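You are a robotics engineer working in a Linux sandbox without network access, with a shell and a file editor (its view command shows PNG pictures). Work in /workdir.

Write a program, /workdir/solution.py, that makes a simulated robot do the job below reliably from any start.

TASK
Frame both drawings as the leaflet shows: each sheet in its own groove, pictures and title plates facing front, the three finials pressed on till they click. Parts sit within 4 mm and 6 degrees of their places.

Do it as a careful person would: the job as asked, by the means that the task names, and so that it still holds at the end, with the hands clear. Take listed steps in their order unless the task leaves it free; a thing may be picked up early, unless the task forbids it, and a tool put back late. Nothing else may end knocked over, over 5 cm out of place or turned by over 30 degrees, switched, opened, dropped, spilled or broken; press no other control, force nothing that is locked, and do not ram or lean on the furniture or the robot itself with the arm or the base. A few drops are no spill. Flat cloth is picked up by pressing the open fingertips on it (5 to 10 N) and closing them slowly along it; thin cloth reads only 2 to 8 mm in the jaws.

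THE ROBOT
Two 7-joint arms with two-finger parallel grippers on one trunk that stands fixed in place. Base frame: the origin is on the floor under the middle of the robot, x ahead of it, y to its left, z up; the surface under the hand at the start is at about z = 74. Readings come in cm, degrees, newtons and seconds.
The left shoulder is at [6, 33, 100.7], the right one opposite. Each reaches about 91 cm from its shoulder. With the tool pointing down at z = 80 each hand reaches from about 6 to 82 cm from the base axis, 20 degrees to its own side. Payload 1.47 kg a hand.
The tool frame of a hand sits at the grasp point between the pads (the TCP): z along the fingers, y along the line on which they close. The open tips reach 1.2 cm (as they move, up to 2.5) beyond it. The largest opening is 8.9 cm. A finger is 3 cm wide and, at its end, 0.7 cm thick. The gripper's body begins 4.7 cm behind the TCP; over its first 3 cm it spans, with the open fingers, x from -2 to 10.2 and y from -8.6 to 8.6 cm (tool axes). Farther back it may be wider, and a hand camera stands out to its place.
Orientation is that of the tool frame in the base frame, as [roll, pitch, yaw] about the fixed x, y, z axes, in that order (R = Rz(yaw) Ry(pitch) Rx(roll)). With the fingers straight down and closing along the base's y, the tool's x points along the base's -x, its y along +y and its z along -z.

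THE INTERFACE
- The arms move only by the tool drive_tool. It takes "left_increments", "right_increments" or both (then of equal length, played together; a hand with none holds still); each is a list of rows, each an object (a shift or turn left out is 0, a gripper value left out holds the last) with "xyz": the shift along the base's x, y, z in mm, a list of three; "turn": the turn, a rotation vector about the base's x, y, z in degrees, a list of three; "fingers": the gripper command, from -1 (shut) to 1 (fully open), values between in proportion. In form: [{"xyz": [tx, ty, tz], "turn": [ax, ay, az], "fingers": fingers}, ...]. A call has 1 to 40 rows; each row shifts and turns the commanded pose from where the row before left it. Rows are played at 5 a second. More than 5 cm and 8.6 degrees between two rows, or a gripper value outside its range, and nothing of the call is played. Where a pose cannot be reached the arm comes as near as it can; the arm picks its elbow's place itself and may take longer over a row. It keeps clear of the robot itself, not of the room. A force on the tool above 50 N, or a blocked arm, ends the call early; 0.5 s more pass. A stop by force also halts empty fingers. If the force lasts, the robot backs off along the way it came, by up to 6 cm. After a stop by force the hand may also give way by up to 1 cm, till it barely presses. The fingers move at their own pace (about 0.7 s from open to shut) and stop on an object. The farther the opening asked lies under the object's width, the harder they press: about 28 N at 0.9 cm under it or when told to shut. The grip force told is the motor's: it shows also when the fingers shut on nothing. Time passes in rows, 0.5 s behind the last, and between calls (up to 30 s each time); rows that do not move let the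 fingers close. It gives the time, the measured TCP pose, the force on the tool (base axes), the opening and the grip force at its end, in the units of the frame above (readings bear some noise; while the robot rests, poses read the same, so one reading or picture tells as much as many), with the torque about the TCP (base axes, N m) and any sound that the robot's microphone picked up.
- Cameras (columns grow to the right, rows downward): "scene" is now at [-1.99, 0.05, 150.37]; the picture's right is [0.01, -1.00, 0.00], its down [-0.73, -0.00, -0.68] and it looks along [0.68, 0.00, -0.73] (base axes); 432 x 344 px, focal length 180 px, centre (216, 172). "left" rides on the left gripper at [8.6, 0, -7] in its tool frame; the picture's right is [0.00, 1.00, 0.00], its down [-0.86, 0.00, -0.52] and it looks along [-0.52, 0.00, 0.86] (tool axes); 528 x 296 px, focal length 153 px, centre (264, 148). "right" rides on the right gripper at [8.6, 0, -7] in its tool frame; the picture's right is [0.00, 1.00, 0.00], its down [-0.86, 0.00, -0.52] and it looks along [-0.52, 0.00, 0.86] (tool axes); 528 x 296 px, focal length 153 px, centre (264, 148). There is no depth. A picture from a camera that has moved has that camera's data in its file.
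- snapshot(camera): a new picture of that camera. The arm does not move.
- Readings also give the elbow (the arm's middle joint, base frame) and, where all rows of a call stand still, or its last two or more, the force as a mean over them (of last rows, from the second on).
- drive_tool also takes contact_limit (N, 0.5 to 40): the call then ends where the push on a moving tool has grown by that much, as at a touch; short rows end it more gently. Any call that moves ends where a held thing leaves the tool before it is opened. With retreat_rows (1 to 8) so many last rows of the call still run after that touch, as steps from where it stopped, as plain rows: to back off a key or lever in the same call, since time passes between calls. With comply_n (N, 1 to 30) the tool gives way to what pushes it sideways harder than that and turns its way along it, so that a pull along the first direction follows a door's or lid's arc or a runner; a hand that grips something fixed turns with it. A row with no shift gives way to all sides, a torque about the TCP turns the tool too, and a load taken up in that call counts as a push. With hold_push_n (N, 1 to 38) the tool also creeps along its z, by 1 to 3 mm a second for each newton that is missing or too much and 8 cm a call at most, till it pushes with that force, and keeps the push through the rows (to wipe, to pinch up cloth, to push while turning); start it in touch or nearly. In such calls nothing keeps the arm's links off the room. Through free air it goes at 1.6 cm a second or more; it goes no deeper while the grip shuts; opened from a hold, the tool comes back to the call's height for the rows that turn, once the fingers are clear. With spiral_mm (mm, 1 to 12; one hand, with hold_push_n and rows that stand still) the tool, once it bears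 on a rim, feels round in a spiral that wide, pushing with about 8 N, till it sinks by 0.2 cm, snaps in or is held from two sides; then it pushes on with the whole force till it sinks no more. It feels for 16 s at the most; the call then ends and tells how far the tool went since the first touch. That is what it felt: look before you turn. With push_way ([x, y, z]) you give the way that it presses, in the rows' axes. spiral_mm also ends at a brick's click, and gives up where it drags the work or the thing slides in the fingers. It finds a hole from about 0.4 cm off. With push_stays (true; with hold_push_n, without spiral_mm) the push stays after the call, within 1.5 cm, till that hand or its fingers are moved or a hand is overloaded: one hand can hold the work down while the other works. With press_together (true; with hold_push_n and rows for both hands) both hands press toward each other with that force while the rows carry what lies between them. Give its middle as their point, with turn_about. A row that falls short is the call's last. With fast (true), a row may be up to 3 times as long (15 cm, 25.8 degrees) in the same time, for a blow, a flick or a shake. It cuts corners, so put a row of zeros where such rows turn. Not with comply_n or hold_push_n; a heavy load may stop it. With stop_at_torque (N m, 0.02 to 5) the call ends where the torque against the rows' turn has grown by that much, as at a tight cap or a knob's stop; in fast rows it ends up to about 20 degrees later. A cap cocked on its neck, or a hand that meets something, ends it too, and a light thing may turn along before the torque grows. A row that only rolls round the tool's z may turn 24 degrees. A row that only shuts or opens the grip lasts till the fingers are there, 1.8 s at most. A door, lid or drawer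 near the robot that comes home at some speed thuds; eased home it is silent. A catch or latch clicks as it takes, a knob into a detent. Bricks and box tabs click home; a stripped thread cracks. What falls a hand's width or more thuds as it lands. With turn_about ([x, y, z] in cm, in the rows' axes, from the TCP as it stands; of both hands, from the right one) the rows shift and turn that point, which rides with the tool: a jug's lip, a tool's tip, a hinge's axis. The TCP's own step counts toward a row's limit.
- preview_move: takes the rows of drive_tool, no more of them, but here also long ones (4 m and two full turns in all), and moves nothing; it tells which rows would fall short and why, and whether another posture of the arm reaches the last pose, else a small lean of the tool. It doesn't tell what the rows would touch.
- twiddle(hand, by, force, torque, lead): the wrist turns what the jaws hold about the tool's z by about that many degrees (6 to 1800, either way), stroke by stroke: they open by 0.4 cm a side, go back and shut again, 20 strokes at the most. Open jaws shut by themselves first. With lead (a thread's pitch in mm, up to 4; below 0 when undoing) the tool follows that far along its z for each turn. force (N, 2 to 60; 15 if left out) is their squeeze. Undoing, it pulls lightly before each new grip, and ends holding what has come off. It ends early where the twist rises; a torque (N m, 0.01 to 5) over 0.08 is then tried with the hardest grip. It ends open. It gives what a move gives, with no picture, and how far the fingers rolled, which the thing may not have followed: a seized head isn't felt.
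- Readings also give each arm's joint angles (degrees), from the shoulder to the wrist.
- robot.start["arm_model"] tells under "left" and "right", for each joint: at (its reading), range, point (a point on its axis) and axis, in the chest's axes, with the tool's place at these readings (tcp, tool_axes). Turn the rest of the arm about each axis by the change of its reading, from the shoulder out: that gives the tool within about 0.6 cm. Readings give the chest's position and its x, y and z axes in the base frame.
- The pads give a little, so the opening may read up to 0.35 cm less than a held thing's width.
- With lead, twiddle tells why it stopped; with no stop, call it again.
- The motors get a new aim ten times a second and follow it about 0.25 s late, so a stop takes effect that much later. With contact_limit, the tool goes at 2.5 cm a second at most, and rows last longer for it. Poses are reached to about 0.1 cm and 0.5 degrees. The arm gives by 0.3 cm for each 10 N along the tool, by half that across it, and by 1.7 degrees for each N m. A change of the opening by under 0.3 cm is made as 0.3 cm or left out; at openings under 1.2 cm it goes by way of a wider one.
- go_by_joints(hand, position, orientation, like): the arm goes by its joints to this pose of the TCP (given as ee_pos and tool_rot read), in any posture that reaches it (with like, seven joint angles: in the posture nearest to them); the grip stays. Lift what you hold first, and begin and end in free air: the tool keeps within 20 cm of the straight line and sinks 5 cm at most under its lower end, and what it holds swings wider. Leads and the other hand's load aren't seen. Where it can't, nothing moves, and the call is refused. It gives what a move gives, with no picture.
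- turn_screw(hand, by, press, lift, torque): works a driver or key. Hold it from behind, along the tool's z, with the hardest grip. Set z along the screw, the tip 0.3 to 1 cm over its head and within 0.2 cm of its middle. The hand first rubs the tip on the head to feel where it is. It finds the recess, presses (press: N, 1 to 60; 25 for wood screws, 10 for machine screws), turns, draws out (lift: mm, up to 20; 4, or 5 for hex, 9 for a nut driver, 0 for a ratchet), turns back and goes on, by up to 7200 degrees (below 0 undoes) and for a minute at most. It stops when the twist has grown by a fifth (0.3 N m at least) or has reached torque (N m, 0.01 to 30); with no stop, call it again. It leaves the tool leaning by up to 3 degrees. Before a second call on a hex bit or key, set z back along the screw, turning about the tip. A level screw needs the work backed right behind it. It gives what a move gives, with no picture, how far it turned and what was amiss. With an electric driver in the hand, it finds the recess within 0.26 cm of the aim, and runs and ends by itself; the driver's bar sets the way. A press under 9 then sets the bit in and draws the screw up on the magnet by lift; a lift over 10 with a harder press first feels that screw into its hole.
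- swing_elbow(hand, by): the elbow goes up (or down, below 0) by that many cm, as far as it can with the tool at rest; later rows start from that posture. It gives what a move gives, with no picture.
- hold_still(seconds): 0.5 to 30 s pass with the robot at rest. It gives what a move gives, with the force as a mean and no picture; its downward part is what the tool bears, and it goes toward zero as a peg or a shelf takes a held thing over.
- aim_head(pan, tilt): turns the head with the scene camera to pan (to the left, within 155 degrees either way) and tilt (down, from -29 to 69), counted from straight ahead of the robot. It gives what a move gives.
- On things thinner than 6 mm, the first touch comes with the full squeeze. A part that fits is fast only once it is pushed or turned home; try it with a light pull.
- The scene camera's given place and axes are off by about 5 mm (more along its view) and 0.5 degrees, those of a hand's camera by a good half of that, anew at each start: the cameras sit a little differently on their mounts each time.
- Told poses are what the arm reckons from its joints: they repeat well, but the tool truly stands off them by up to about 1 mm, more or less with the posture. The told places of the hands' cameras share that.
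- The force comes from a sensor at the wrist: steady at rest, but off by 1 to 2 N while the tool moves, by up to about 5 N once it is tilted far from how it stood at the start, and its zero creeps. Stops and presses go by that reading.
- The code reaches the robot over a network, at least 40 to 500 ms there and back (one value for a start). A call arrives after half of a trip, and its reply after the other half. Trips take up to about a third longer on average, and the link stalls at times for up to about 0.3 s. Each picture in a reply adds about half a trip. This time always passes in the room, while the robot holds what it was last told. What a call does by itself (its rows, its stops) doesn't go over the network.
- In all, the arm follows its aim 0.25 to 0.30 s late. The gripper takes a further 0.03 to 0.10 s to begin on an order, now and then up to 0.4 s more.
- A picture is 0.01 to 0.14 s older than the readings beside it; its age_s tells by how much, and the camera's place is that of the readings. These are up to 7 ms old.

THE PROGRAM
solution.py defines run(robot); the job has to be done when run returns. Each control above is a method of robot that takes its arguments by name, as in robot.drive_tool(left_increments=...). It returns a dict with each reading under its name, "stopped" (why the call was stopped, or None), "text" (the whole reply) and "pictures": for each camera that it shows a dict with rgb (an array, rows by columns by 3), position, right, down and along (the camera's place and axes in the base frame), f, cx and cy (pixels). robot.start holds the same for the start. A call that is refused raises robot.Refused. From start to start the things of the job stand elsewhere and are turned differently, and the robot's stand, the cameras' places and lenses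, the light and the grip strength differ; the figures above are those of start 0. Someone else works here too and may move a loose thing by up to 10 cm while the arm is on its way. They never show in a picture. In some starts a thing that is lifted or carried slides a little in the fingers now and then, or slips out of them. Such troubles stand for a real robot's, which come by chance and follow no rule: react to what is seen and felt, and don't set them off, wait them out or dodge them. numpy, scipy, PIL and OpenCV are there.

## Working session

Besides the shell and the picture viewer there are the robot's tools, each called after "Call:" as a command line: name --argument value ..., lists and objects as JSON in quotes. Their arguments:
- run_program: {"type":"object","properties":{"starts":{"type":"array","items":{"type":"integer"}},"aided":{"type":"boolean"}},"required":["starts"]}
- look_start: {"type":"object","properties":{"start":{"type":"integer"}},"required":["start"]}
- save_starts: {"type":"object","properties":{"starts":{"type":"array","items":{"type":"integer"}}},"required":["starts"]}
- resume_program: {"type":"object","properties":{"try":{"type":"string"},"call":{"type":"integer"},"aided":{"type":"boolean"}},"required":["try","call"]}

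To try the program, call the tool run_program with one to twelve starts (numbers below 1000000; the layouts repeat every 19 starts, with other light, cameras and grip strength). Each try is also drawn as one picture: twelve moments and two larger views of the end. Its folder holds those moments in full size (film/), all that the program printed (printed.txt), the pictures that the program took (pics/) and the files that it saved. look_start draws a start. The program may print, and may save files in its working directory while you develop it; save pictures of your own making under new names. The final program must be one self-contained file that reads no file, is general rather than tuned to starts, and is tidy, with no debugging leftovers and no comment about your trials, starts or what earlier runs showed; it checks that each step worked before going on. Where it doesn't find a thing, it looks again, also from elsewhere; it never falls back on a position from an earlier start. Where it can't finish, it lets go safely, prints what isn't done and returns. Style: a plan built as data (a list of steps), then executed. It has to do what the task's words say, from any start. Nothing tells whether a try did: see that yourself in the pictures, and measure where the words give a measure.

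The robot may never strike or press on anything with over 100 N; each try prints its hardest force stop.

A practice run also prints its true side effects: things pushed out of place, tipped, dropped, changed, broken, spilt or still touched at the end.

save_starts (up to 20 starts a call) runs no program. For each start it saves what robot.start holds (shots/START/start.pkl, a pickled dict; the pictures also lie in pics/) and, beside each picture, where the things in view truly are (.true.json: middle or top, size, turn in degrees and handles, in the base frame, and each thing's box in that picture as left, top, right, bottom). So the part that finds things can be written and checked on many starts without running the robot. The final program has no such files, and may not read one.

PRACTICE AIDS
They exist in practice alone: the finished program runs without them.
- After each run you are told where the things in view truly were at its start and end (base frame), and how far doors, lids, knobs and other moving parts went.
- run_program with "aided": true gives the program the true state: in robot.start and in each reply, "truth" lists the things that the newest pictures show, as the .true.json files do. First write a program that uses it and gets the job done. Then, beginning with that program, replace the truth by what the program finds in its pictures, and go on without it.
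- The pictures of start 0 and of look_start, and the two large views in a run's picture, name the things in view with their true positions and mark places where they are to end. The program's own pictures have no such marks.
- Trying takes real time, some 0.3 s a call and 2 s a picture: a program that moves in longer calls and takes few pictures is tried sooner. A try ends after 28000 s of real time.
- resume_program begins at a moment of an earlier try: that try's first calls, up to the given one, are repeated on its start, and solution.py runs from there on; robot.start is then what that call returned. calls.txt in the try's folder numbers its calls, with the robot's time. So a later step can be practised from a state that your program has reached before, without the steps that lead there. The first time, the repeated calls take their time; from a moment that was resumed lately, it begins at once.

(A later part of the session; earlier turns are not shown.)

```bash
cd /workdir && cat src/f_parts.py src/g_shop.py src/z_plan.py; cat tmp/x3.py; cat devlog.py
```

```text
# ---------------------------------------------------------------------------- the parts of the frame

Hold = namedtuple("Hold", "tool width opening cost")

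# alike: turns of the shape that change nothing
# rests: the ways in which it can stand or lie; stops: the ways in which it may be put down to be taken anew
# mouth: its height over its seat as it first enters; inside: the height under which it is safely in
# play: how far it may be off in x and y as it enters
# doubt: how far it may seem to be off in the fingers: along and about the pads' level line, their normal and their steepest line
Kind = namedtuple("Kind", "name shape alike rests stops holds mouth inside play doubt", defaults=[(0.07, 0.02, 0.15, 0.1, 0.4, 0.15)])


def holds(points, closings, angles, bites, straight=-Z):
    """All ways to take a shape, as tool poses in its frame, each with what speaks against it.

    A point is (place, cost), a closing (axis, width, opening, cost) and a bite (how far the tips
    go past the point, how far the point lies off the middle of the pads, cost).
    """
    result = []
    for (point, a), (axis, width, opening, b), angle, (past, off, c), side in itertools.product(
            points, closings, angles, bites, (1, -1)):
        way = apply(spin(axis, angle), straight)
        tool = frame(point, way, np.cross(side * axis, way)) @ shift(-off, 0, past - tip_reach(width))
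        result.append(Hold(tool, width, opening, a + b + c))
    return sorted(result, key=lambda hold: hold.cost)


def both_ways(*values):
    return sorted({sign * value for value in values for sign in (1, -1)})


def all_round(*rests):
    return [spin(Z, yaw) @ rest for rest in rests for yaw in range(0, 360, 45)]


HALF_TURN = spin(Z, 180)
CORNER_BITES = [(0.75, off, 4) for off in both_ways(0.75)] + [(0.55, off, 7) for off in both_ways(0.95)]
POST_HOLDS = holds([(z * Z, cost) for z, cost in ((11.2, 0), (9.5, 4), (6.8, 8), (4.0, 12), (1.5, 16), (0.6, 20))],
                   [(Y, 3.0, 5.2, 0), (X, 2.2, 4.4, 6), (Y, 3.0, 3.9, 8), (X, 2.2, 3.1, 14)],
                   both_ways(0, 30, 45, 60, 90, 120), [(2.0, 0, 0), (0.8, 0, 3), (0.1, 0, 9)] + CORNER_BITES)
POST_RESTS = [SAME, spin(X, 90), spin(Y, 90)]
FLAT_RESTS = [spin(X, 90), SAME, spin(Y, 90)]
SHEET_CLOSINGS = [(Y, SHEET_THICKNESS, 2.2, 0), (Y, SHEET_THICKNESS, 1.4, 8), (Y, SHEET_THICKNESS, 4.4, 10)]
SHEET_BITES = [(2.5, 0, 0), (0.9, 0, 12)]
SHEET_HOLDS = holds([(SHEET_HEIGHT * Z, 0)], SHEET_CLOSINGS, both_ways(0, 15), [(3.0, 0, 0), (0.9, 0, 14), (0.5, 0, 28)])
SHEET_HOLDS += holds([(0 * Z, 10)], SHEET_CLOSINGS, (150, 180, 210), SHEET_BITES)
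for flank in (1, -1):
    SHEET_HOLDS += (holds([((5.2 * flank, 0, 13.5), 20)], SHEET_CLOSINGS, flank * np.array([0, 40, 90]), [(3.2, 0, 0), (2.0, 0, 6)])
                    + holds([((5.4 * flank, 0, 6.75), 10)], SHEET_CLOSINGS, flank * np.array([60, 90, 120]), SHEET_BITES)
                    + holds([((5.2 * flank, 0, 0), 20)], SHEET_CLOSINGS, flank * np.array([90, 140, 180]), [(2.5, 0, 0)]))
SHEET_HOLDS.sort(key=lambda hold: hold.cost)
SHEET_STOPS = all_round(*[spin(X, -55) @ spin(Y, angle) for angle in (0, 90, 180, 270)])
PLATE_ENDS = [(X, 5.6, 7.0, 0), (X, 5.6, 6.4, 8)]
PLATE_HOLDS = (holds([(0.9 * Z, 0)], PLATE_ENDS, both_ways(0, 16, 22, 30, 40),
                     [(past, off, cost) for past, cost in ((0.55, 0), (0.4, 3)) for off in both_ways(0, 0.5)])
               + holds([(1.3 * Z, 20)], PLATE_ENDS, both_ways(30, 38, 45, 55), [(0, off, 0) for off in both_ways(1.5)])
               + holds([(-0.5 * Z, 20)], PLATE_ENDS, both_ways(125, 135, 142, 150), [(0, off, 0) for off in both_ways(1.5)])
               + holds([(0.4 * Z, 10)], PLATE_ENDS, both_ways(60, 90, 120, 135, 150), [(0, off, 0) for off in both_ways(0, 1.2, 1.5)])
               + holds([((x, 0, 0.4), 30) for x in both_ways(0, 2)], [(Z, 2.8, 4.2, 0)], range(0, 360, 45),
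                       [(0, off, 0) for off in both_ways(0, 1.5)], X))
PLATE_HOLDS.sort(key=lambda hold: hold.cost)
FINIAL_HOLDS = holds([(2.14 * Z, 0)], [(Y, 1.9, 3.7, 0), (Y, 1.9, 2.8, 8)], both_ways(0, 30, 45, 60, 90),
                     [(1.7, 0, 0), (0.7, 0, 3)] + CORNER_BITES)
RAIL_HOLDS = holds([((x, 0, 0.6), abs(x) * 3) for x in both_ways(0, 4)], [(Y, 3.2, 5.2, 0), (Y, 3.2, 4.2, 8)],
                   both_ways(0, 20), [(1.15, 0, 0), (0.35, 0, 12)])


def post_kind(name, alike):
    stops = all_round(SAME, spin(Y, 90), spin(Y, -90), spin(X, 90))
    return Kind(name, POST, alike, POST_RESTS, stops, POST_HOLDS, 1.5, 0.95, (0.15, 0.15))


def sheet_kind(name, shape, alike):
    return Kind(name, shape, alike, FLAT_RESTS, SHEET_STOPS, SHEET_HOLDS, POST_HEIGHT, 9.0, (0.2, 0.14))


def plate_kind(colour):
    return Kind("plate", title_plate(colour), [SAME], FLAT_RESTS, all_round(spin(X, -90), SAME), PLATE_HOLDS, 1.0, 0.65,
                (0.13, 0.11), (0.03, 0.1, 0.15, 0.1, 0.4, 0.8))


END_POST, MIDDLE_POST = post_kind("end post", [SAME]), post_kind("middle post", [SAME, HALF_TURN])
BACKING, PANE = sheet_kind("backing", sheet("board"), [SAME]), sheet_kind("pane", sheet("glass"), [SAME])
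POT, LEAF = sheet_kind("drawing", sheet("cream"), [SAME]), sheet_kind("drawing", sheet("blue"), [SAME])
MOUNT = sheet_kind("mount", window_mount(), [SAME])
TOP_RAIL = Kind("rail", RAIL, [SAME, HALF_TURN], [SAME, spin(X, 90)], all_round(SAME)[:4], RAIL_HOLDS,
                PIN_HEIGHT, 1.3, (0.12, 0.12))
KNOB = Kind("finial", FINIAL, [spin(Z, a) for a in range(0, 360, 15)], [SAME, spin(Y, 85)],
            [SAME] + all_round(spin(Y, 85)), FINIAL_HOLDS, PIN_HEIGHT - RAIL_THICKNESS, 0.55, (0.12, 0.12))
SIGNS = {"left": 1, "right": -1}


class Part(Body):
    """A part with its home in the rack of one side and its seat on the plinth."""

    def __init__(self, name, kind, side, home, seat):
        super().__init__(name, kind.shape)
        self.kind, self.side, self.home, self.seat = kind, side, home, seat
        self.last_seen = self.gripped = self.doubt = self.carry = self.picture = None
        self.folds, self.slide = np.empty((0, 3)), 0.0
        self.strayed = self.put_off = False

    @property
    def held(self):
        return isinstance(self.carrier, Hand)

    @property
    def faced(self):
        """Whether it can be seen which is its front."""
        return self.picture is not None or self.kind.name == "plate"

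    def take_up(self, carry, place, aside=0.12, turned=1.0):
        """Notes that it is gripped. If it was loose, it may sit in the fingers so far aside and turned."""
        self.strayed, self.folds, self.slide = self.carrier is None, self.folds[:0], 0.0
        self.doubt = np.maximum(self.kind.doubt, self.strayed * np.array([aside, 0, 0, 0, turned, 0]))
        self.carrier, self.carry, self.place, self.gripped = carry.hand, carry, place, place

    def lose(self):
        self.last_seen, self.place, self.carrier = self.pose, None, None


def ways_up(part, at):
    """The poses that a sheet may be taken to have; a plain one has no top."""
    return [at] if part.kind.name == "drawing" else [at, at @ shift(z=SHEET_HEIGHT) @ spin(Y, 180)]


def parts():
    """The kit, by name. In the racks all parts face the robot; the plinth's -x end is its left end."""
    kit = []

    def add(name, kind, side, home, seat, turn=0):
        home = shift(home[0], SIGNS[side] * home[1], home[2]) @ spin(Z, turn - 90)
        kit.append(Part(name, kind, side, home, pose(seat) @ spin(Z, turn)))

    top = POST_HEIGHT + RAIL_THICKNESS
    for side, sign in SIGNS.items():
        add(f"{side} post", END_POST, side, (2, -4, 0), (-sign * POST_PITCH, POST_LINE, 0), 90 - 90 * sign)
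        add(f"{side} finial", KNOB, side, (-5, -4, 0), (-sign * POST_PITCH, POST_LINE, top))
        add(f"{side} title plate", plate_kind("gold" if sign > 0 else "silver"), side, (-10.5, -4, 0.2),
            (-sign * POST_PITCH / 2, PLATE_LINE, 0))
        for groove, kind in enumerate((BACKING, POT if sign > 0 else LEAF, MOUNT, PANE)):
            add(f"{side} {kind.name}", kind, side, (SHEET_SLOTS[kind.name], 6, -1.4),
                (-sign * POST_PITCH / 2, POST_LINE + (1.5 - groove) * GROOVE_PITCH, 0))
    add("middle post", MIDDLE_POST, "left", (2, -9.8, 0), (0, POST_LINE, 0))
    add("middle finial", KNOB, "left", (-5, -9.8, 0), (0, POST_LINE, top))
    kit.append(Part("top rail", TOP_RAIL, "right", shift(0, 9.9, 0.8), shift(0, POST_LINE, POST_HEIGHT)))
    return {part.name: part for part in kit}


# ---------------------------------------------------------------------------- the workplace

RACK_TOP, PLINTH_TOP = TABLE + 1.8, TABLE + 2.4
FURNITURE = [Placed(Shape(("table", box(200, 200, -10, 0))), shift(TABLE_FRONT + 100, 0, TABLE)),
             Placed(Shape(("wall", box(20, 200, 0, 100))), shift(TABLE_BACK + 18, 0, TABLE))]


class Stand(Body):
    """A rack or the plinth, with the height of its top."""

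    def __init__(self, name, shape, level):
        super().__init__(name, shape)
        self.level, self.complaints = level, 0


class Shop:
    """The robot and all that is known of the things around it."""

    def __init__(self, robot):
        self.link = Link(robot)
        self.hands = {side: Hand(self.link, side) for side in SIGNS}
        self.cameras = {name: Camera(name) for name in ("scene", *SIGNS)}
        self.plinth, self.leaflet = Stand("plinth", PLINTH, PLINTH_TOP), Body("leaflet", LEAFLET)
        self.racks = {side: Stand(f"{side} rack", rack(sign), RACK_TOP) for side, sign in SIGNS.items()}
        self.parts, self.cloth = parts(), []

    @property
    def stands(self):
        return [*self.racks.values(), self.plinth]

    @property
    def midline(self):
        """The y of the line between the racks, which is the middle of the workplace."""
        return np.mean([body.pose[1, 3] for body in self.racks.values() if body.known] or 0)

    def things(self, *but):
        return [body.placed for body in (*self.stands, self.leaflet, *self.parts.values()) if body.known and body not in but]

    def carried_by(self, body):
        return [part for part in self.parts.values() if part.carrier is body]

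    def other_hand(self, hand):
        return next(other for other in self.hands.values() if other is not hand)

    def obstacles(self, hand, *but):
        """What a hand has to keep clear of. The other hand is parked while it moves."""
        other = self.other_hand(hand)
        return Obstacles(self.things(*but) + FURNITURE + [Placed(gripper(FULL_OPENING), other.park)] + limbs(other.chain, other.rest))

    def hands_for(self, place):
        """Both hands, the one on the side of the place first."""
        return sorted(self.hands.values(), key=lambda hand: hand.sign * (self.midline - place[1]))

    def look(self, name):
        picture = self.link.robot.snapshot(camera=name)["pictures"][name]
        screens = [Placed(gripper(round(hand.opening, 1)), hand.pose) for hand in self.hands.values()]
        screens += [arm for hand in self.hands.values() if hand.side != name for arm in limbs(hand.chain, hand.joints)]
        view = View(self.cameras[name], picture, screens)
        if view.camera.white is None:
            view.balance()
        return view

    def ground(self, spots):
        """The spots, each at the height of the table or of the rack or plinth that stands there."""
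        spots = np.array(spots, float)
        spots[:, 2] = TABLE
        for body in self.stands:
            if body.known:
                spots[body.shape.distance(apply(inverse(body.pose), spots + Z)) < 0, 2] = body.pose[2, 3]
        return spots

    def spots(self, pitch, about=None, within=None):
        """A grid over the table, or over the part of it near a place."""
        spots = corners(np.arange(TABLE_FRONT, TABLE_BACK, pitch), np.arange(-TABLE_SIDE, TABLE_SIDE, pitch), [TABLE])
        if about is not None:
            spots = spots[np.linalg.norm(spots[:, :2] - about[:2], axis=1) < within]
        return self.ground(spots)


# ---------------------------------------------------------------------------- the plan

Step = namedtuple("Step", "stage words action arguments")
TRIES, ROUNDS = 4, 3


def clear_hands(shop):
    for hand in shop.hands.values():
        park(shop, hand)


def make_plan():
    """The steps in the leaflet's order. Those of one stage may be done in any order."""
    def stage(kind, places, action=fit_part):
        return [Step(kind, f"fit the {place} {kind}", action, (f"{place} {kind}",)) for place in places]

    return [Step("survey", "find the kit", survey, ()),
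            Step("plinth", "set the plinth ready", bring_plinth, ()),
            *stage("post", ("left", "right", "middle")),
            *stage("backing", SIGNS),
            *stage("drawing", SIGNS),
            *stage("mount", SIGNS),
            *stage("pane", SIGNS),
            *stage("rail", ("top",)),
            *stage("finial", ("right", "left", "middle"), press_finial),
            *stage("title plate", SIGNS),
            Step("end", "take the hands clear", clear_hands, ())]


def regain(shop):
    """After trouble: takes the hands out of the way and looks for what has been moved."""
    for hand in shop.hands.values():
        hand.aim = hand.pose
        for part in shop.carried_by(hand):
            if hand.opening < 0.12:
                part.lose()
    clear_hands(shop)
    find_stands(shop)


def empty_hands(shop):
    """Puts down what a hand still holds and takes the hands clear."""
    with contextlib.suppress(Trouble):
        for part in shop.parts.values():
            if part.held:
                put_aside(shop, part.carrier, part)
        clear_hands(shop)


def attempt(shop, step):
    """Does one step, trying again after trouble; tells whether it is done."""
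    for _ in range(TRIES):
        try:
            step.action(shop, *step.arguments)
            return True
        except Trouble as trouble:
            print(f"{step.words}: {trouble}")
            if isinstance(trouble, Blocked):
                break
        with contextlib.suppress(Trouble):
            regain(shop)
    empty_hands(shop)
    return False


def run(robot):
    shop, waiting = Shop(robot), make_plan()
    while waiting:
        stage = [step for step in waiting if step.stage == waiting[0].stage]
        for step in stage * ROUNDS:
            if step in waiting and attempt(shop, step):
                waiting.remove(step)
        if any(step in waiting for step in stage):
            print("Not done: " + "; ".join(step.words for step in waiting))
            return
    print("The frame is built.")
print=_log
def _exp(shop,name):
    ok=_attempt(shop,Step('x','fit the '+name,press_finial if 'finial' in name else fit_part,(name,))); _log('RESULT',name,ok)


# ---- dev logging
import pickle as _pk, time as _tm, traceback as _tb
np.set_printoptions(precision=2,suppress=True,linewidth=200)
_LOG=open('log.txt','w'); _N=[0,0]; _S=[None]
def _log(*a): _LOG.write(' '.join(map(str,a))+'\n'); _LOG.flush()
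def _state(shop):
    def car(b): return None if b.carrier is None else getattr(b.carrier,'name',None) or b.carrier.side
    return {'bodies':{b.name:(b.place,car(b),getattr(b,'last_seen',None),getattr(b,'gripped',None),getattr(b,'doubt',None)) for b in [shop.plinth,shop.leaflet,*shop.racks.values(),*shop.parts.values()]},
            'pics':{n:p.picture for n,p in shop.parts.items()},'cloth':[t.pose for t in shop.cloth],'cams':{n:(c.offset,c.white) for n,c in shop.cameras.items()},'aims':{n:h.aim for n,h in shop.hands.items()}}
_call=Link.call
def _c(self,name,**k):
    _N[1]+=1; o=_call(self,name,**k); sd=k.get('hand') or ('left' if 'left_increments' in k else 'right'); rows=k.get(sd+'_increments',[])
    _log(f"   c{_N[1]} t{o['t']:.1f} {name[:5]} {sd[0]} n{len(rows)}",o[sd+'_ee_pos'],'F',o[sd+'_contact_force'],'op',o[sd+'_opening'],(o['stopped'] or '')[:45],o.get('heard') or '')
    return o
Link.call=_c
_ask=Link.ask
def _a(self,name,**k):
    if name!='preview_move': return _ask(self,name,**k)
    _N[1]+=1; o=_ask(self,name,**k)
    if any('short' in x for x in o): _log(f'  PREVIEW c{_N[1]} n{len([*k.values()][0])}',o['text'][:200])
    return o
Link.ask=_a
def _look(self,name):
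    _S[0]=self; got={}
    rb=self.link.robot
    class P:
        def snapshot(_,camera): got['o']=rb.snapshot(camera=camera); return got['o']
    self.link.robot=P()
    try: v=_look0(self,name)
    finally: self.link.robot=rb
    _N[0]+=1; _N[1]+=1; v.n=_N[0]; v.truth=got['o'].get('truth'); _T[0]=v.truth
    _pk.dump({'pic':got['o']['pictures'][name],'cam':name,'last':{k:x for k,x in self.link.last.items() if k not in('pictures','arm_model')},'truth':v.truth,'state':_state(self)},open(f'v{_N[0]:03d}.pkl','wb'))
    _log(f'   c{_N[1]} view {_N[0]} {name}'); return v
_look0=Shop.look; Shop.look=_look; _T=[None]
def _err(b):
    if not _T[0] or not b.known: return ''
    key={'drawing':'study','pane':'pane','plate':'plate','plinth':'plinth'}.get(getattr(getattr(b,'kind',None),'name','plinth'),getattr(getattr(b,'kind',None),'name',''))
    m=b.middle if b.shape is not PLINTH else apply(b.pose,-1.2*Z); c=[t for t in _T[0] if key in t['name']]
    if not c: return ''
    t=min(c,key=lambda t:np.linalg.norm(m-t['centre'])); return f"err {m-t['centre']} yaw {wrap(bearing(b.pose[:3,0])-t['yaw']):.1f} tilt {t['tilt']}"
def _wrap(name,fmt):
    f=globals()[name]
    def g(*a,**k):
        t0=_tm.process_time(); pre=fmt(a,None,True) if fmt.__code__.co_argcount==3 else None
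        try: r=f(*a,**k)
        except Trouble as e: _log(f' !{name}: {e}'); raise
        _log(f' {name}',fmt(a,r,pre) if fmt.__code__.co_argcount==3 else fmt(a,r),f'[{_tm.process_time()-t0:.1f}s]'); return r
    globals()[name]=g
_wrap('anchor',lambda a,r:f'{a[1].name} share {r.share:.2f} len {r.length:.0f} at {a[1].pose[:3,3]} {bearing(a[1].pose[:3,0]):.1f} '+(_err(a[1]) if a[1].shape is PLINTH else ''))
_wrap('presence',lambda a,r:f'{a[1].name} {r:.2f}')
_wrap('hunt',lambda a,r:f'{a[1].name} {r.merit:.2f} {apply(r.pose,a[1].shape.middle)} up {r.pose[2,:3]}')
_wrap('best_way_round',lambda a,r:f'{a[1].name} {r.merit:.2f} {apply(r.pose,a[1].shape.middle)} up {r.pose[2,:3]}')
_wrap('stripes',lambda a,r:f'{r}')
_wrap('inspect',lambda a,r:f'{a[1].name} {r} '+_err(a[1]))
_wrap('find_stand',lambda a,r:f'{a[1].name} {r} '+(f'{a[1].pose[:3,3]} {bearing(a[1].pose[:3,0]):.1f}' if r else ''))
_wrap('learn_mount',lambda a,r:f'{untwist(a[1][0].camera.offset)}')
_wrap('best_slide',lambda a,r:r.hand and f'{r.hand.side} cost {r.cost:.0f} {"press" if r.hold.width else "push"} op {r.hold.opening} lean {lean(r.course[0]@r.hold.tool):.0f} by {between(r.course[0],r.course[-1])[0]}')
_wrap('choose_carry',lambda a,r:r is not None and f'{r.hand.side} cost {r.cost:.1f} hold {r.hold.cost} w {r.hold.width} cam {bearing(r.take[:3,0]):.0f} lean {lean(r.take):.0f} -> {bearing(r.leave[:3,0]):.0f} {lean(r.leave):.0f} {bool(r.stopover)}'+(f' LIFT op {r.lift.opening}' if r.lift else ''))
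_wrap('best_lift',lambda a,r:f'{apply(a[2],a[1].shape.middle)} {r.cost:.1f} '+(f'{r.hand.side} pry {r.lift.pried} lean {lean(r.lift.path[1]):.0f}' if r.hand else ''))
_wrap('resemblance',lambda a,r:f'{r:.2f}')
_wrap('drag',lambda a,r:f'{a[1].middle} {bearing(a[1].pose[:3,2]):.0f}')
_wrap('measure',lambda a,r,pre:a[2].place.copy() if pre is True else f'{a[2].name} moved in tool {untwist(a[2].place@inverse(pre))} over seat {untwist(inverse(seat_of(a[0],a[2]))@a[2].pose)[:5]} '+_err(a[2]))
_attempt=attempt
def attempt(shop,step):
    _S[0]=shop
    if _FROM:
        if step.words!=_FROM[0]: return True
        st=_pk.loads(_FROM.pop()); _FROM.clear()
        B={b.name:b for b in [shop.leaflet,shop.plinth,*shop.racks.values(),*shop.parts.values()]}; B.update(shop.hands); B['rail']=B['top rail']
        for n,(pl,car,ls,gr,*db) in st['bodies'].items(): B[n].place,B[n].carrier,B[n].last_seen,B[n].gripped,B[n].doubt=pl,B.get(car),ls,gr,(db or [None])[0]
        for n,(o,w) in st['cams'].items(): shop.cameras[n].offset,shop.cameras[n].white=o,w
        for n,p in st.get('pics',{}).items(): B[n].picture=p
        shop.cloth=[Placed(TUFT,p) for p in st.get('cloth',[])]
        for n,a in st['aims'].items(): shop.hands[n].aim=a
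        if not shop.leaflet.known: shop.leaflet.put(shift(max(b.middle[0] for b in shop.racks.values()) + 15.7, shop.midline, TABLE) @ spin(Y, 30) @ spin(Z, -90))
    _log('STEP',step.words,f'c{_N[1]}'); _pk.dump(_state(shop),open(f'state_c{_N[1]}.pkl','wb'))
    ok=_attempt(shop,step); _log('DONE' if ok else 'FAILED',step.words)
    return ok or (_SKIP and 'post' not in step.words and 'kit' not in step.words and 'plinth' not in step.words)
_FROM=[]; _SKIP=False
_regain=regain
def regain(shop):
    _log(' REGAIN'); _regain(shop)
_wrap('insert',lambda a,r:f'{a[2].name} height {height_over_seat(a[0],a[2]):.2f}')
_run=run
def run(robot):
    _pk.dump({k:v for k,v in robot.start.items() if k!='pictures'},open('start.pkl','wb'))
    try: _run(robot)
    except SystemExit: pass
    except Exception: print(_tb.format_exc()[-900:]); _log(_tb.format_exc())
    print('calls',_N[1],'views',_N[0],'cpu',round(_tm.process_time()))
_cs=check_seated
def check_seated(shop,hand,part):
    got=[]; lk=shop.look; shop.look=lambda n:(got.append(lk(n)),got[-1])[1]
    try: _cs(shop,hand,part)
    finally:
        del shop.look
        if got and part.known:
            at=part.pose; f=fit_edges([(part.shape,SAME)],at,[0.25,0.25,0.3,3,2,2] if part.shape.radius<5 else [0.2,0.2,0.3,1,0.5,1],got,shop.things(part),pose(part.middle))
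            _log(f' seated {part.name} share {f.share:.2f} len {f.length:.0f} off {apply(inverse(at)@f.pose,part.shape.middle)-part.shape.middle} {apart(at,f.pose)[1]:.1f}')
```

```bash
cd /workdir && for s in 96 99 100 101; do echo == $s; awk '/STEP fit the left title plate/{f=1} f' runs/066_start$s/log.txt | grep -v "^   c.* view" | awk '/measure/{m=1} m' | head -90 | grep -E "measure|anchor|!|force|contact|touch|REGAIN" | cut -c1-150 | head -34; done
```

```text
== 96
 measure left title plate moved in tool [-0.01  0.01  0.04 -0.04 -0.29 -0.17] over seat [-0.27 -0.14  5.32  0.23 -0.28]  [0.5s]
 anchor plinth share 0.71 len 274 at [52.08 -6.94 76.41] -90.1  [0.2s]
 measure left title plate moved in tool [0.01 0.   0.03 0.01 0.02 0.04] over seat [ 0.09 -0.05  2.03  0.26  0.28]  [0.4s]
   c452 t768.4 drive r n11 [47.87, -0.83, 79.8] F [-0.5, -0.6, 0.0] op 5.6 stopped in row 6 (right hand): the force on t 
   c455 t773.0 drive r n12 [47.91, -0.8, 79.84] F [-0.5, -0.4, 0.2] op 5.6 stopped in row 7 (right hand): the force on t 
   c458 t777.7 drive r n12 [47.72, -0.86, 79.9] F [0.1, -0.2, 0.0] op 5.6 stopped in row 7 (right hand): the force on t 
   c464 t786.6 drive r n12 [47.9, -0.9, 79.82] F [-0.2, -0.3, -0.2] op 5.6 stopped in row 6 (right hand): the force on t 
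   c467 t791.1 drive r n11 [47.88, -0.64, 79.95] F [0.1, -0.2, 0.3] op 5.6 stopped in row 6 (right hand): the force on t 
   c470 t795.6 drive r n11 [47.76, -0.94, 79.85] F [-0.3, 0.0, -0.3] op 5.6 stopped in row 6 (right hand): the force on t 
 anchor plinth share 0.66 len 288 at [52.19 -6.81 76.29] -90.0  [0.2s]
 measure left title plate moved in tool [ 0.01  0.    0.   -0.01  0.15 -0.05] over seat [ 0.23 -0.18  1.56 -0.01  0.27]  [0.4s]
   c475 t801.9 drive r n12 [48.16, -0.7, 79.93] F [-0.4, 0.0, 0.2] op 5.6 stopped in row 6 (right hand): the force on t 
   c478 t806.2 drive r n10 [47.87, -0.62, 79.9] F [-0.5, 0.2, 0.3] op 5.6 stopped in row 5 (right hand): the force on t 
   c481 t810.6 drive r n12 [48.05, -0.96, 79.94] F [-0.3, 0.3, 0.2] op 5.6 stopped in row 5 (right hand): the force on t 
   c487 t819.4 drive r n12 [48.06, -0.45, 79.91] F [-0.2, -0.4, 0.2] op 5.6 stopped in row 5 (right hand): the force on t 
   c490 t823.9 drive r n12 [47.75, -0.85, 79.79] F [-0.3, -0.3, -0.1] op 5.6 stopped in row 6 (right hand): the force on t 
   c493 t828.4 drive r n11 [48.17, -0.78, 79.91] F [-0.1, 0.1, 0.3] op 5.6 stopped in row 6 (right hand): the force on t 
 anchor plinth share 0.67 len 296 at [52.1  -6.92 76.41] -90.2  [0.2s]
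 measure left title plate moved in tool [-0.    0.03  0.02  0.07 -2.01  0.28] over seat [-0.08  0.36  1.39  2.17  0.02]  [0.3s]
   c498 t834.7 drive r n12 [47.8, -0.59, 79.97] F [-0.4, -0.1, 0.4] op 5.6 stopped in row 6 (right hand): the force on t 
   c501 t839.2 drive r n12 [47.86, -1.05, 79.87] F [0.3, 0.5, 0.3] op 5.6 stopped in row 6 (right hand): the force on t 
   c504 t843.6 drive r n12 [48.12, -0.68, 79.94] F [-0.1, 0.0, 0.2] op 5.6 stopped in row 6 (right hand): the force on t 
   c510 t852.5 drive r n12 [47.72, -0.77, 79.93] F [-0.1, -0.3, 0.3] op 5.6 stopped in row 6 (right hand): the force on t 
   c513 t857.3 drive r n12 [48.0, -1.02, 79.86] F [0.0, 0.5, 0.1] op 5.6 stopped in row 8 (right hand): the force on t 
   c516 t861.8 drive r n12 [47.98, -0.47, 79.93] F [0.1, -0.2, 0.2] op 5.6 stopped in row 6 (right hand): the force on t 
 anchor plinth share 0.66 len 297 at [52.17 -6.81 76.3 ] -90.0  [0.3s]
 measure left title plate moved in tool [ 0.01 -0.04  0.03 -0.04 -0.91 -0.19] over seat [-0.25  0.05  1.56  1.1   0.39]  [0.4s]
   c521 t868.0 drive r n13 [47.77, -0.97, 79.95] F [-0.2, -0.1, 0.2] op 5.6 stopped in row 5 (right hand): the force on t 
   c524 t872.6 drive r n13 [48.21, -0.64, 79.97] F [-0.2, -0.1, 0.1] op 5.6 stopped in row 6 (right hand): the force on t 
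   c527 t876.7 drive r n13 [47.76, -0.53, 79.96] F [-0.2, 0.3, 0.3] op 5.6 stopped in row 4 (right hand): the force on t 
== 99
 measure left title plate moved in tool [ 0.11  0.11  0.13 -0.09  0.   -0.09] over seat [ 0.19  0.11 14.29 -0.39 -0.15]  [0.5s]
 anchor plinth share 0.68 len 321 at [54.1   2.97 76.44] -91.0  [0.3s]
 measure left title plate moved in tool [ 0.01 -0.01  0.01  0.08  0.05  0.08] over seat [ 0.01 -0.18  2.01  0.03 -0.12]  [0.4s]
   c496 t1054.5 drive r n11 [50.3, 9.12, 80.31] F [-0.1, -0.7, 0.3] op 5.61 stopped in row 5 (right hand): the force on t 
   c499 t1059.2 drive r n13 [50.28, 9.15, 80.29] F [0.2, -0.7, 0.5] op 5.61 stopped in row 5 (right hand): the force on t 
   c502 t1064.0 drive r n12 [50.19, 9.06, 80.19] F [0.3, -0.4, -0.3] op 5.61 stopped in row 6 (right hand): the force on t 
   c508 t1073.4 drive r n12 [50.35, 8.94, 80.26] F [0.3, -0.2, 0.4] op 5.61 stopped in row 5 (right hand): the force on t 
   c511 t1078.1 drive r n11 [50.2, 9.15, 80.19] F [0.0, -0.9, 0.0] op 5.61 stopped in row 5 (right hand): the force on t 
   c514 t1082.6 drive r n11 [50.22, 8.85, 80.28] F [-0.1, 0.0, 0.7] op 5.61 stopped in row 4 (right hand): the force on t 
 anchor plinth share 0.66 len 310 at [54.02  3.18 76.49] -91.3  [0.3s]
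 measure left title plate moved in tool [-0.02  0.04 -0.02  0.1  -0.06  0.15] over seat [ 0.33  0.02  1.47  0.09 -0.1 ]  [0.5s]
   c519 t1089.8 drive r n11 [50.41, 9.24, 80.32] F [0.2, -0.4, 0.6] op 5.61 stopped in row 5 (right hand): the force on t 
   c522 t1094.5 drive r n12 [50.05, 9.35, 80.29] F [0.4, -0.6, 0.8] op 5.61 stopped in row 5 (right hand): the force on t 
   c525 t1099.2 drive r n11 [50.33, 9.08, 80.28] F [0.0, -0.5, 0.3] op 5.61 stopped in row 5 (right hand): the force on t 
   c531 t1108.7 drive r n11 [50.28, 9.52, 80.28] F [0.3, -0.3, 0.4] op 5.61 stopped in row 6 (right hand): the force on t 
   c534 t1113.4 drive r n10 [50.04, 9.16, 80.22] F [0.2, -0.5, 0.5] op 5.61 stopped in row 5 (right hand): the force on t 
   c537 t1118.1 drive r n11 [50.42, 9.14, 80.29] F [0.0, -0.2, 0.0] op 5.61 stopped in row 5 (right hand): the force on t 
 anchor plinth share 0.68 len 320 at [53.98  3.14 76.49] -91.3  [0.3s]
 measure left title plate moved in tool [-0.03 -0.03  0.    0.07  1.07  0.12] over seat [ 0.11  0.23  1.46 -1.02  0.19]  [0.5s]
   c542 t1125.3 drive r n11 [50.06, 9.5, 80.27] F [-0.1, -0.7, 0.5] op 5.61 stopped in row 5 (right hand): the force on t 
   c545 t1129.8 drive r n10 [50.11, 8.94, 80.16] F [0.5, 0.2, 0.2] op 5.61 stopped in row 5 (right hand): the force on t 
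   c548 t1134.6 drive r n11 [50.38, 9.43, 80.27] F [-0.4, -0.1, 0.2] op 5.61 stopped in row 6 (right hand): the force on t 
   c554 t1143.9 drive r n11 [49.87, 9.31, 80.27] F [-0.3, -0.4, 0.5] op 5.61 stopped in row 5 (right hand): the force on t 
   c557 t1148.5 drive r n12 [50.37, 9.01, 80.27] F [0.3, 0.0, 0.5] op 5.61 stopped in row 5 (right hand): the force on t 
   c560 t1153.1 drive r n11 [50.17, 9.58, 80.26] F [0.1, -0.6, 0.6] op 5.61 stopped in row 5 (right hand): the force on t 
 anchor plinth share 0.69 len 315 at [54.02  3.12 76.49] -91.3  [0.3s]
 measure left title plate moved in tool [-0.01 -0.04 -0.01 -0.06 -0.01 -0.1 ] over seat [-0.36 -0.04  1.52 -0.04 -0.  ]  [0.4s]
   c565 t1160.1 drive r n10 [50.02, 8.96, 80.09] F [1.0, 0.0, -0.7] op 5.61 stopped in row 6 (right hand): the force on t 
   c568 t1164.9 drive r n11 [50.42, 9.23, 80.27] F [0.2, -0.5, 0.3] op 5.61 stopped in row 5 (right hand): the force on t 
   c571 t1169.5 drive r n11 [49.98, 9.54, 80.26] F [0.3, -0.2, 1.0] op 5.61 stopped in row 5 (right hand): the force on t 
== 100
 measure left title plate moved in tool [-0.03 -0.11 -0.06  0.06 -0.06  0.22] over seat [ 0.08 -0.04  5.45  0.08 -0.38]  [0.4s]
 anchor plinth share 0.65 len 284 at [51.48 -2.77 76.32] -90.0  [0.3s]
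 measure left title plate moved in tool [-0.01 -0.03 -0.03 -0.02  0.01 -0.09] over seat [-0.01 -0.15  2.16  0.16  0.09]  [0.4s]
   c450 t623.0 drive r n10 [47.29, 3.54, 79.44] F [-0.4, 1.0, -0.1] op 5.6 stopped in row 8 (right hand): the force on t 
   c453 t626.3 drive r n9 [47.36, 3.62, 79.83] F [-0.6, -0.1, 0.4] op 5.6 stopped in row 4 (right hand): the force on t 
   c456 t630.3 drive r n10 [47.21, 3.51, 79.45] F [0.1, 1.2, -0.3] op 5.6 stopped in row 8 (right hand): the force on t 
   c462 t637.4 drive r n9 [47.33, 3.47, 79.84] F [-0.4, 0.1, 0.6] op 5.6 stopped in row 5 (right hand): the force on t 
   c465 t640.8 drive r n11 [47.31, 3.67, 79.76] F [-0.5, -0.2, 0.2] op 5.6 stopped in row 5 (right hand): the force on t 
   c468 t644.2 drive r n10 [47.24, 3.37, 79.9] F [-0.4, 0.0, 0.8] op 5.6 stopped in row 5 (right hand): the force on t 
 anchor plinth share 0.61 len 303 at [51.41 -2.67 76.39] -90.3  [0.3s]
 measure left title plate moved in tool [ 0.01  0.01  0.04 -0.02  0.03 -0.06] over seat [ 0.2  -0.03  1.34  0.1  -0.05]  [0.5s]
   c473 t649.1 drive r n11 [47.46, 3.63, 79.91] F [-0.7, 0.0, 0.6] op 5.6 stopped in row 6 (right hand): the force on t 
   c476 t652.9 drive r n12 [47.19, 3.67, 79.8] F [-0.3, -0.3, 0.6] op 5.6 stopped in row 7 (right hand): the force on t 
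   c479 t656.5 drive r n11 [47.35, 3.4, 79.89] F [-0.5, -0.2, 1.0] op 5.6 stopped in row 5 (right hand): the force on t 
   c485 t663.5 drive r n10 [47.35, 3.79, 79.88] F [-0.3, -0.4, 0.7] op 5.6 stopped in row 5 (right hand): the force on t 
   c488 t667.2 drive r n10 [47.14, 3.48, 79.84] F [1.8, 0.1, 1.0] op 5.6 stopped in row 6 (right hand): the force on t 
   c491 t670.9 drive r n11 [47.49, 3.54, 79.9] F [-0.3, -0.1, 0.8] op 5.6 stopped in row 5 (right hand): the force on t 
 anchor plinth share 0.63 len 305 at [51.47 -2.89 76.33] -90.2  [0.3s]
 measure left title plate moved in tool [-0.06  0.03 -0.01 -0.    0.29  0.  ] over seat [-0.15  0.21  1.51 -0.16  0.1 ]  [0.5s]
   c496 t676.0 drive r n12 [47.22, 3.55, 79.72] F [0.1, -0.1, 0.0] op 5.6 stopped in row 7 (right hand): the force on t 
   c499 t679.4 drive r n10 [47.21, 3.04, 79.88] F [-0.3, -0.1, 0.8] op 5.6 stopped in row 5 (right hand): the force on t 
   c502 t682.9 drive r n10 [47.54, 3.53, 79.9] F [-0.2, -0.1, 0.9] op 5.6 stopped in row 6 (right hand): the force on t 
   c508 t690.0 drive r n10 [46.95, 3.39, 79.9] F [-0.5, -0.4, 0.9] op 5.6 stopped in row 4 (right hand): the force on t 
   c511 t693.3 drive r n10 [47.49, 3.08, 79.88] F [-0.5, 0.0, 0.7] op 5.6 stopped in row 4 (right hand): the force on t 
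   c514 t696.6 drive r n10 [47.28, 3.66, 79.76] F [-0.5, -0.2, 0.4] op 5.6 stopped in row 5 (right hand): the force on t 
 anchor plinth share 0.61 len 305 at [51.51 -2.72 76.31] -90.3  [0.3s]
 measure left title plate moved in tool [ 0.02  0.02  0.05  0.02 -1.26  0.08] over seat [-0.16  0.02  1.49  1.22  0.07]  [0.4s]
   c519 t701.3 drive r n11 [47.16, 3.29, 79.9] F [-0.4, -0.3, 0.6] op 5.6 stopped in row 5 (right hand): the force on t 
   c522 t704.6 drive r n12 [47.61, 3.52, 79.9] F [-0.5, -0.2, 0.7] op 5.6 stopped in row 5 (right hand): the force on t 
   c525 t708.0 drive r n11 [47.09, 3.68, 79.9] F [-0.4, -0.1, 0.5] op 5.6 stopped in row 5 (right hand): the force on t 
== 101
 measure left title plate moved in tool [-0.05  0.04 -0.07  0.06  0.11  0.09] over seat [ 0.08  0.11 14.51 -0.11 -0.18]  [0.6s]
 anchor plinth share 0.67 len 314 at [54.06  2.97 76.47] -91.8  [0.3s]
 measure left title plate moved in tool [-0.02  0.01 -0.03 -0.17  0.06 -0.21] over seat [ 0.17 -0.06  2.03  0.05  0.06]  [0.4s]
   c450 t665.2 drive r n8 [50.25, 9.12, 80.02] F [0.0, 0.4, 0.5] op 5.61 stopped in row 6 (right hand): the force on t 
   c453 t668.5 drive r n9 [50.37, 9.21, 80.02] F [0.2, 0.5, 0.4] op 5.61 stopped in row 5 (right hand): the force on t 
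   c456 t671.8 drive r n9 [50.23, 9.11, 80.01] F [0.2, 0.5, 0.4] op 5.61 stopped in row 5 (right hand): the force on t 
   c462 t679.0 drive r n9 [50.51, 9.07, 79.88] F [0.6, 0.4, 0.5] op 5.61 stopped in row 6 (right hand): the force on t 
   c465 t682.5 drive r n9 [50.32, 9.3, 80.01] F [0.2, 0.4, 0.2] op 5.61 stopped in row 5 (right hand): the force on t 
   c468 t685.7 drive r n9 [50.22, 9.04, 80.02] F [0.2, 0.5, 0.2] op 5.61 stopped in row 4 (right hand): the force on t 
 anchor plinth share 0.66 len 299 at [54.22  2.85 76.42] -91.7  [0.3s]
 measure left title plate moved in tool [ 0.01  0.02  0.02  0.05 -0.02  0.07] over seat [-0.01 -0.24  1.53  0.05  0.16]  [0.4s]
   c473 t690.5 drive r n10 [50.59, 9.11, 79.9] F [-0.3, 0.2, 0.0] op 5.61 stopped in row 6 (right hand): the force on t 
   c476 t694.0 drive r n9 [50.41, 9.12, 79.95] F [0.5, 0.5, 0.4] op 5.61 stopped in row 5 (right hand): the force on t 
   c479 t697.5 drive r n10 [50.53, 8.95, 79.93] F [0.6, 2.3, 0.5] op 5.61 stopped in row 6 (right hand): the force on t 
   c485 t704.5 drive r n9 [50.57, 9.18, 79.94] F [0.0, 0.0, 0.0] op 5.61 stopped in row 5 (right hand): the force on t 
   c488 t707.9 drive r n9 [50.23, 8.9, 80.02] F [0.0, 0.6, 0.3] op 5.61 stopped in row 5 (right hand): the force on t 
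   c491 t711.1 drive r n8 [50.75, 8.92, 80.03] F [-0.1, 0.4, 0.3] op 5.61 stopped in row 4 (right hand): the force on t 
 anchor plinth share 0.65 len 314 at [54.12  3.03 76.46] -92.0  [0.2s]
 measure left title plate moved in tool [-0.01  0.   -0.03  0.06  2.02  0.09] over seat [ 0.28  0.24  1.42 -2.16  0.02]  [0.4s]
   c496 t715.9 drive r n10 [50.35, 9.44, 79.98] F [-0.1, 0.0, 0.9] op 5.61 stopped in row 6 (right hand): the force on t 
   c499 t719.4 drive r n10 [50.35, 8.94, 79.92] F [0.2, 0.7, 0.0] op 5.61 stopped in row 6 (right hand): the force on t 
   c502 t722.8 drive r n9 [50.65, 9.34, 79.99] F [0.0, 0.3, 0.1] op 5.61 stopped in row 5 (right hand): the force on t 
   c508 t729.7 drive r n9 [50.14, 9.29, 79.97] F [0.1, 0.5, 0.3] op 5.61 stopped in row 5 (right hand): the force on t 
   c511 t733.1 drive r n9 [50.63, 8.96, 80.0] F [-0.1, 0.5, 0.2] op 5.61 stopped in row 5 (right hand): the force on t 
   c514 t736.6 drive r n9 [50.42, 9.52, 79.96] F [-0.2, 0.2, 0.4] op 5.61 stopped in row 6 (right hand): the force on t 
 anchor plinth share 0.67 len 305 at [54.05  2.99 76.46] -91.9  [0.2s]
 measure left title plate moved in tool [ 0.02 -0.01 -0.02 -0.07  0.48 -0.08] over seat [-0.38  0.06  1.45 -0.32  0.31]  [0.3s]
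   c519 t741.5 drive r n9 [50.14, 8.98, 79.97] F [0.1, 0.5, 0.5] op 5.61 stopped in row 6 (right hand): the force on t 
   c522 t745.0 drive r n10 [50.66, 9.21, 80.0] F [-0.1, 0.3, 0.3] op 5.61 stopped in row 6 (right hand): the force on t 
   c525 t748.4 drive r n9 [50.23, 9.43, 79.98] F [0.2, 0.3, 0.3] op 5.61 stopped in row 6 (right hand): the force on t 
```

```bash
cd /workdir && sed -n 120,234p src/c_shapes.py; cat ed.py; cat sl.sh
```

```text
    sides = [box(border, SHEET_THICKNESS, 0, SHEET_HEIGHT, x=i * (SHEET_WIDTH - border) / 2) for i in (-1, 1)]
    bars = [box(inner, SHEET_THICKNESS, z, z + border) for z in (0, SHEET_HEIGHT - border)]
    return Shape(*[("green", solid) for solid in sides + bars])


def title_plate(colour):
    return Shape((colour, box(5.6, 0.3, -1.0, 1.8)))


SHEET_SLOTS = {"drawing": -10.5, "mount": -6.0, "pane": -1.5, "backing": 3.0}


def rack(sign):
    slots = [oblong(x, 6 * sign, 0, 0.4, 11.0) for x in SHEET_SLOTS.values()]
    return Shape(("beech", box(27.7, 24.9, -1.65, 0)), holes=slots)


@functools.cache
def gripper(opening):
    """The fingers, their links, the body and the camera, in the tool's frame."""
    half, tip = opening / 2, tip_reach(opening)
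    solids = []
    for side in (-1, 1):
        solids += [Solid(corners((-1.5, 1.5), (side * half, side * (half + 0.7)), (tip - 3.7, tip))),
                   Solid(corners((-1.5, 1.5), (side * half, side * (half + 1.35)), (tip - 3.7, tip - 1.3))),
                   Solid(np.vstack([corners((-1.5, 1.5), (side * half, side * (half + 2.0)), (tip - 3.5,)),
                                    corners((-1.5, 1.5), (side * 0.3, side * (half / 2 + 5.9)), (-4.7, -6.0))]))]
    solids += [Solid(np.vstack([corners((-2.3, 2.3), (-4.5, 4.5), (-4.7,)), corners((-3.3, 3.3), (-5.2, 5.2), (-7, -14))])),
               box(2.5, 3.8, -14, -8.5, x=-4.25), box(3.0, 3.0, -10, -6.4, x=9.6), box(8.0, 3.0, -12, -9, x=6)]
    return Shape(*[("black", solid) for solid in solids])


@functools.cache
def limb(length):
    return Shape(("white", turned((-4, 6.0), (length + 4, 6.0))))


def limbs(chain, joints):
    """The upper arm, the forearm and the wrist as placed shapes."""
    tool, points, _ = chain.forward(joints)
    ends = [points[0], points[3], points[4], apply(tool, -19 * Z)]
    return [Placed(limb(round(np.linalg.norm(b - a))), frame(a, b - a, X + Y + Z / 7)) for a, b in zip(ends, ends[1:])]


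def screened(eye, points, things):
    """Which points lie behind these placed shapes, seen from the eye."""
    rays = points - eye
    rays /= np.linalg.norm(rays, axis=1, keepdims=True)
    result = np.zeros(len(points), bool)
    for shape, at in things:
        to_middle = apply(at, shape.middle) - eye
        near = np.flatnonzero(to_middle @ to_middle - (rays @ to_middle) ** 2 < shape.radius ** 2)
        if len(near):
            back = inverse(at)
            local_eye, local = apply(back, eye), apply(back, points[near])
            for colour, solid in zip(shape.colours, shape.solids):
                if colour != "glass" and solid.distance(local_eye) > 0:
                    result[near] |= solid.hides(local_eye, local)
    return result


class Obstacles:
    """Placed shapes, each solid taken as the box around it."""

    def __init__(self, things):
        self.frames = np.array([at @ pose((s.low + s.high) / 2) for shape, at in things for s in shape.solids])
        self.halves = np.array([(s.high - s.low) / 2 for shape, _ in things for s in shape.solids])

    def gap(self, shape, at, most=4.0):
        """How far a shape at this pose keeps from all of them; below zero where it overlaps one."""
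        local = inverse(at) @ self.frames
        outside = np.abs(np.einsum("mji,mj->mi", local[:, :3, :3], shape.middle - local[:, :3, 3])) - self.halves
        near = np.linalg.norm(outside.clip(0), axis=1) < shape.radius + most
        if not near.any():
            return most
        lumps, normals = shape.bulk
        sides, middles = local[near, :3, :3].transpose(0, 2, 1), local[near, :3, 3]
        crossed = np.cross(sides[:, :, None], np.eye(3)).reshape(-1, 9, 3) + 1e-6
        axes = np.concatenate([sides, crossed, np.broadcast_to(normals, (len(sides),) + normals.shape)], axis=1)
        axes = axes / np.linalg.norm(axes, axis=2, keepdims=True)
        extent = (np.abs(axes @ sides.transpose(0, 2, 1)) * self.halves[near, None]).sum(axis=2)
        spans = (lumps @ axes.reshape(-1, 3).T - np.einsum("maj,mj->ma", axes, middles).ravel())
        apartness = np.maximum(spans.min(axis=1), -spans.max(axis=1)).reshape(-1, *extent.shape) - extent
        return min(most, float(apartness.max(axis=2).min()))


class Body:
    """A thing of the job. Its place is kept relative to what carries it: another body, a hand or nothing."""

    def __init__(self, name, shape, place=None, carrier=None):
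        self.name, self.shape, self.place, self.carrier = name, shape, place, carrier
        self.shunned = []

    @property
    def known(self):
        return self.place is not None and getattr(self.carrier, "known", True)

    @property
    def pose(self):
        return self.place if self.carrier is None else self.carrier.pose @ self.place

    @property
    def middle(self):
        return apply(self.pose, self.shape.middle)

    @property
    def placed(self):
        return Placed(self.shape, self.pose)

    def failures(self, hand, tool):
        """The cost of a tool pose that has been tried on it in vain."""
        return 15 * sum(one is hand and np.dot(apart(tool, bad), (1, 0.1)) < 1.2 for one, bad in self.shunned)

    def put(self, at, carrier=None):
        self.place, self.carrier = at if carrier is None else inverse(carrier.pose) @ at, carrier
def sub(f,a,b,n=1):
    f=f if '/' in f or f=='devlog.py' or f=='dv.py' else 'src/'+f+('' if f.endswith('.py') else '.py')
    s=open(f).read(); assert a in s,(f,a[:80]); open(f,'w').write(s.replace(a,b) if n==0 else s.replace(a,b,n))
def fn(f,name,new):
    """replace a top-level def/class by name"""
    import re
    f=f if f.startswith('src/') else 'src/'+f+('' if f.endswith('.py') else '.py'); s=open(f).read()
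    m=re.search(r'^(def|class) '+name+r'\b.*?(?=^\S|\Z)',s,re.S|re.M); assert m,(f,name)
    end=m.end()
    if s[end:end+1]==')': raise Exception('odd')
    open(f,'w').write((s[:m.start()]+(new.strip('\n')+'\n\n\n' if new else '')+s[end:]).rstrip('\n')+'\n')
# short log of sheet recoveries
for r in "$@"; do for d in /workdir/runs/$r*; do echo "== $d"; grep -v '^   c\|best_way_round\|resemblance\|find_stand\|anchor\|stripes\|presence\|^calls\|choose_carry F\|best_lift\|measure\|REGAIN\|^STEP' $d/log.txt | awk '/^ hunt/{h=$0;next} /^ inspect/{if(h)print h; h=""} {print}' | sed 's/ \[[0-9.]*s\]//; s/  */ /g; s/\(left\|right\) \(drawing\|backing\|mount\|pane\|title plate\|finial\) //' | cut -c1-110 | head -${N:-30}; done; done
```

```bash
cd /workdir && sed -n 70,119p src/c_shapes.py; grep -n "firmness\|kind.play\|\.play" src/*.py
```

```text
    def distance(self, points):
        return np.min([solid.distance(points) for solid in self.solids], axis=0)

    def bulk(self):
        """For tests of clearance: sixteen corners of each solid, and the directions of all faces."""
        lumps = [solid if len(solid.corners) <= 16 else Solid(corners(*zip(solid.low, solid.high))) for solid in self.solids]
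        normals = np.vstack([solid.planes[:, :3] for solid in lumps])
        normals = np.unique((normals * np.sign(normals @ (1, 0.01, 0.1))[:, None]).round(3), axis=0)
        return np.array([np.resize(solid.corners, (16, 3)) for solid in lumps]), normals

    def filling(self):
        """Points spread through the solids that have the shape's main colour."""
        points = np.random.default_rng(0).uniform(self.low, self.high, (600, 3))
        main = [solid.distance(points) for colour, solid in zip(self.colours, self.solids) if colour == self.colours[0]]
        return points[np.min(main, axis=0) < 0][:80]

    def halo(self):
        """Points a little outside its outline as seen from the front."""
        points = np.random.default_rng(0).uniform(self.low - 1.2, self.high + 1.2, (1200, 3)) * (1, 0, 1)
        return points[abs(self.distance(points) - 0.8) < 0.4][:50]


TABLE, TABLE_FRONT, TABLE_BACK, TABLE_SIDE, SAFE_SIDE = 74.0, 23.0, 85.0, 66.0, 58.5
POST_PITCH, POST_LINE, POST_HEIGHT, PIN_HEIGHT = 12.2, 1.4, 13.6, 2.1
SHEET_WIDTH, SHEET_HEIGHT, SHEET_THICKNESS, GROOVE_PITCH = 10.8, 13.5, 0.3, 0.62
PLATE_LINE, RAIL_THICKNESS = -3.17, 1.2

# Each shape has its origin where it bears on what carries it; its front is its -y side.
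PLINTH = Shape(("walnut", box(29.0, 9.2, -2.25, 0)),
               holes=[oblong(i * POST_PITCH, POST_LINE, 0, 1.3, 1.9) for i in (-1, 0, 1)]
               + [oblong(i * POST_PITCH / 2, PLATE_LINE, 0, 5.8, 0.45) for i in (-1, 1)])
POST = Shape(("walnut", box(2.2, 3.0, 0, POST_HEIGHT)), ("walnut", box(1.2, 1.8, -1.5, 0)),
             ("beech", turned((POST_HEIGHT, 0.4), (POST_HEIGHT + PIN_HEIGHT, 0.4))))
RAIL = Shape(("walnut", box(27.2, 3.2, 0, RAIL_THICKNESS)),
             holes=[circle(i * POST_PITCH, 0, RAIL_THICKNESS, 0.5) for i in (-1, 0, 1)])
FINIAL = Shape(("gold", turned((0, 0.84), (1.15, 0.84))),
               ("gold", turned((1.36, 0.55), (1.69, 0.84), (2.14, 0.95), (2.59, 0.84), (3.0, 0.4))))
LEAFLET = Shape(("paper", box(48, 0.5, 0, 32)))
TUFT = Shape(("cloth", box(3, 3, -1, 1)))


def sheet(colour):
    return Shape((colour, box(SHEET_WIDTH, SHEET_THICKNESS, 0, SHEET_HEIGHT)))


def window_mount(border=1.5):
    inner = SHEET_WIDTH - 2 * border
src/j_plinth.py:7:    only by the share `firmness`. A state is the place of the body's middle and how far it has turned."""
src/j_plinth.py:11:    def __init__(self, shop, body, rack=None, firmness=None):
src/j_plinth.py:15:        if firmness:
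src/j_plinth.py:17:            self.map = np.minimum(self.map, np.maximum(cloth, 1 + firmness * (cloth - 1)))
src/k_fit.py:219:    kind, firmness, free = part.kind, 0.6 if part.kind.name == "plate" else 1.0, hand.force
src/k_fit.py:229:        offset = 0.6 * np.sqrt(count) * heading(137.5 * count)[:2] * kind.play
src/k_fit.py:233:        met = hand.move(aim_over_seat(shop, hand, part, first, offset), pace=0.2 * firmness, contact_limit=3.5 * firmness)
```

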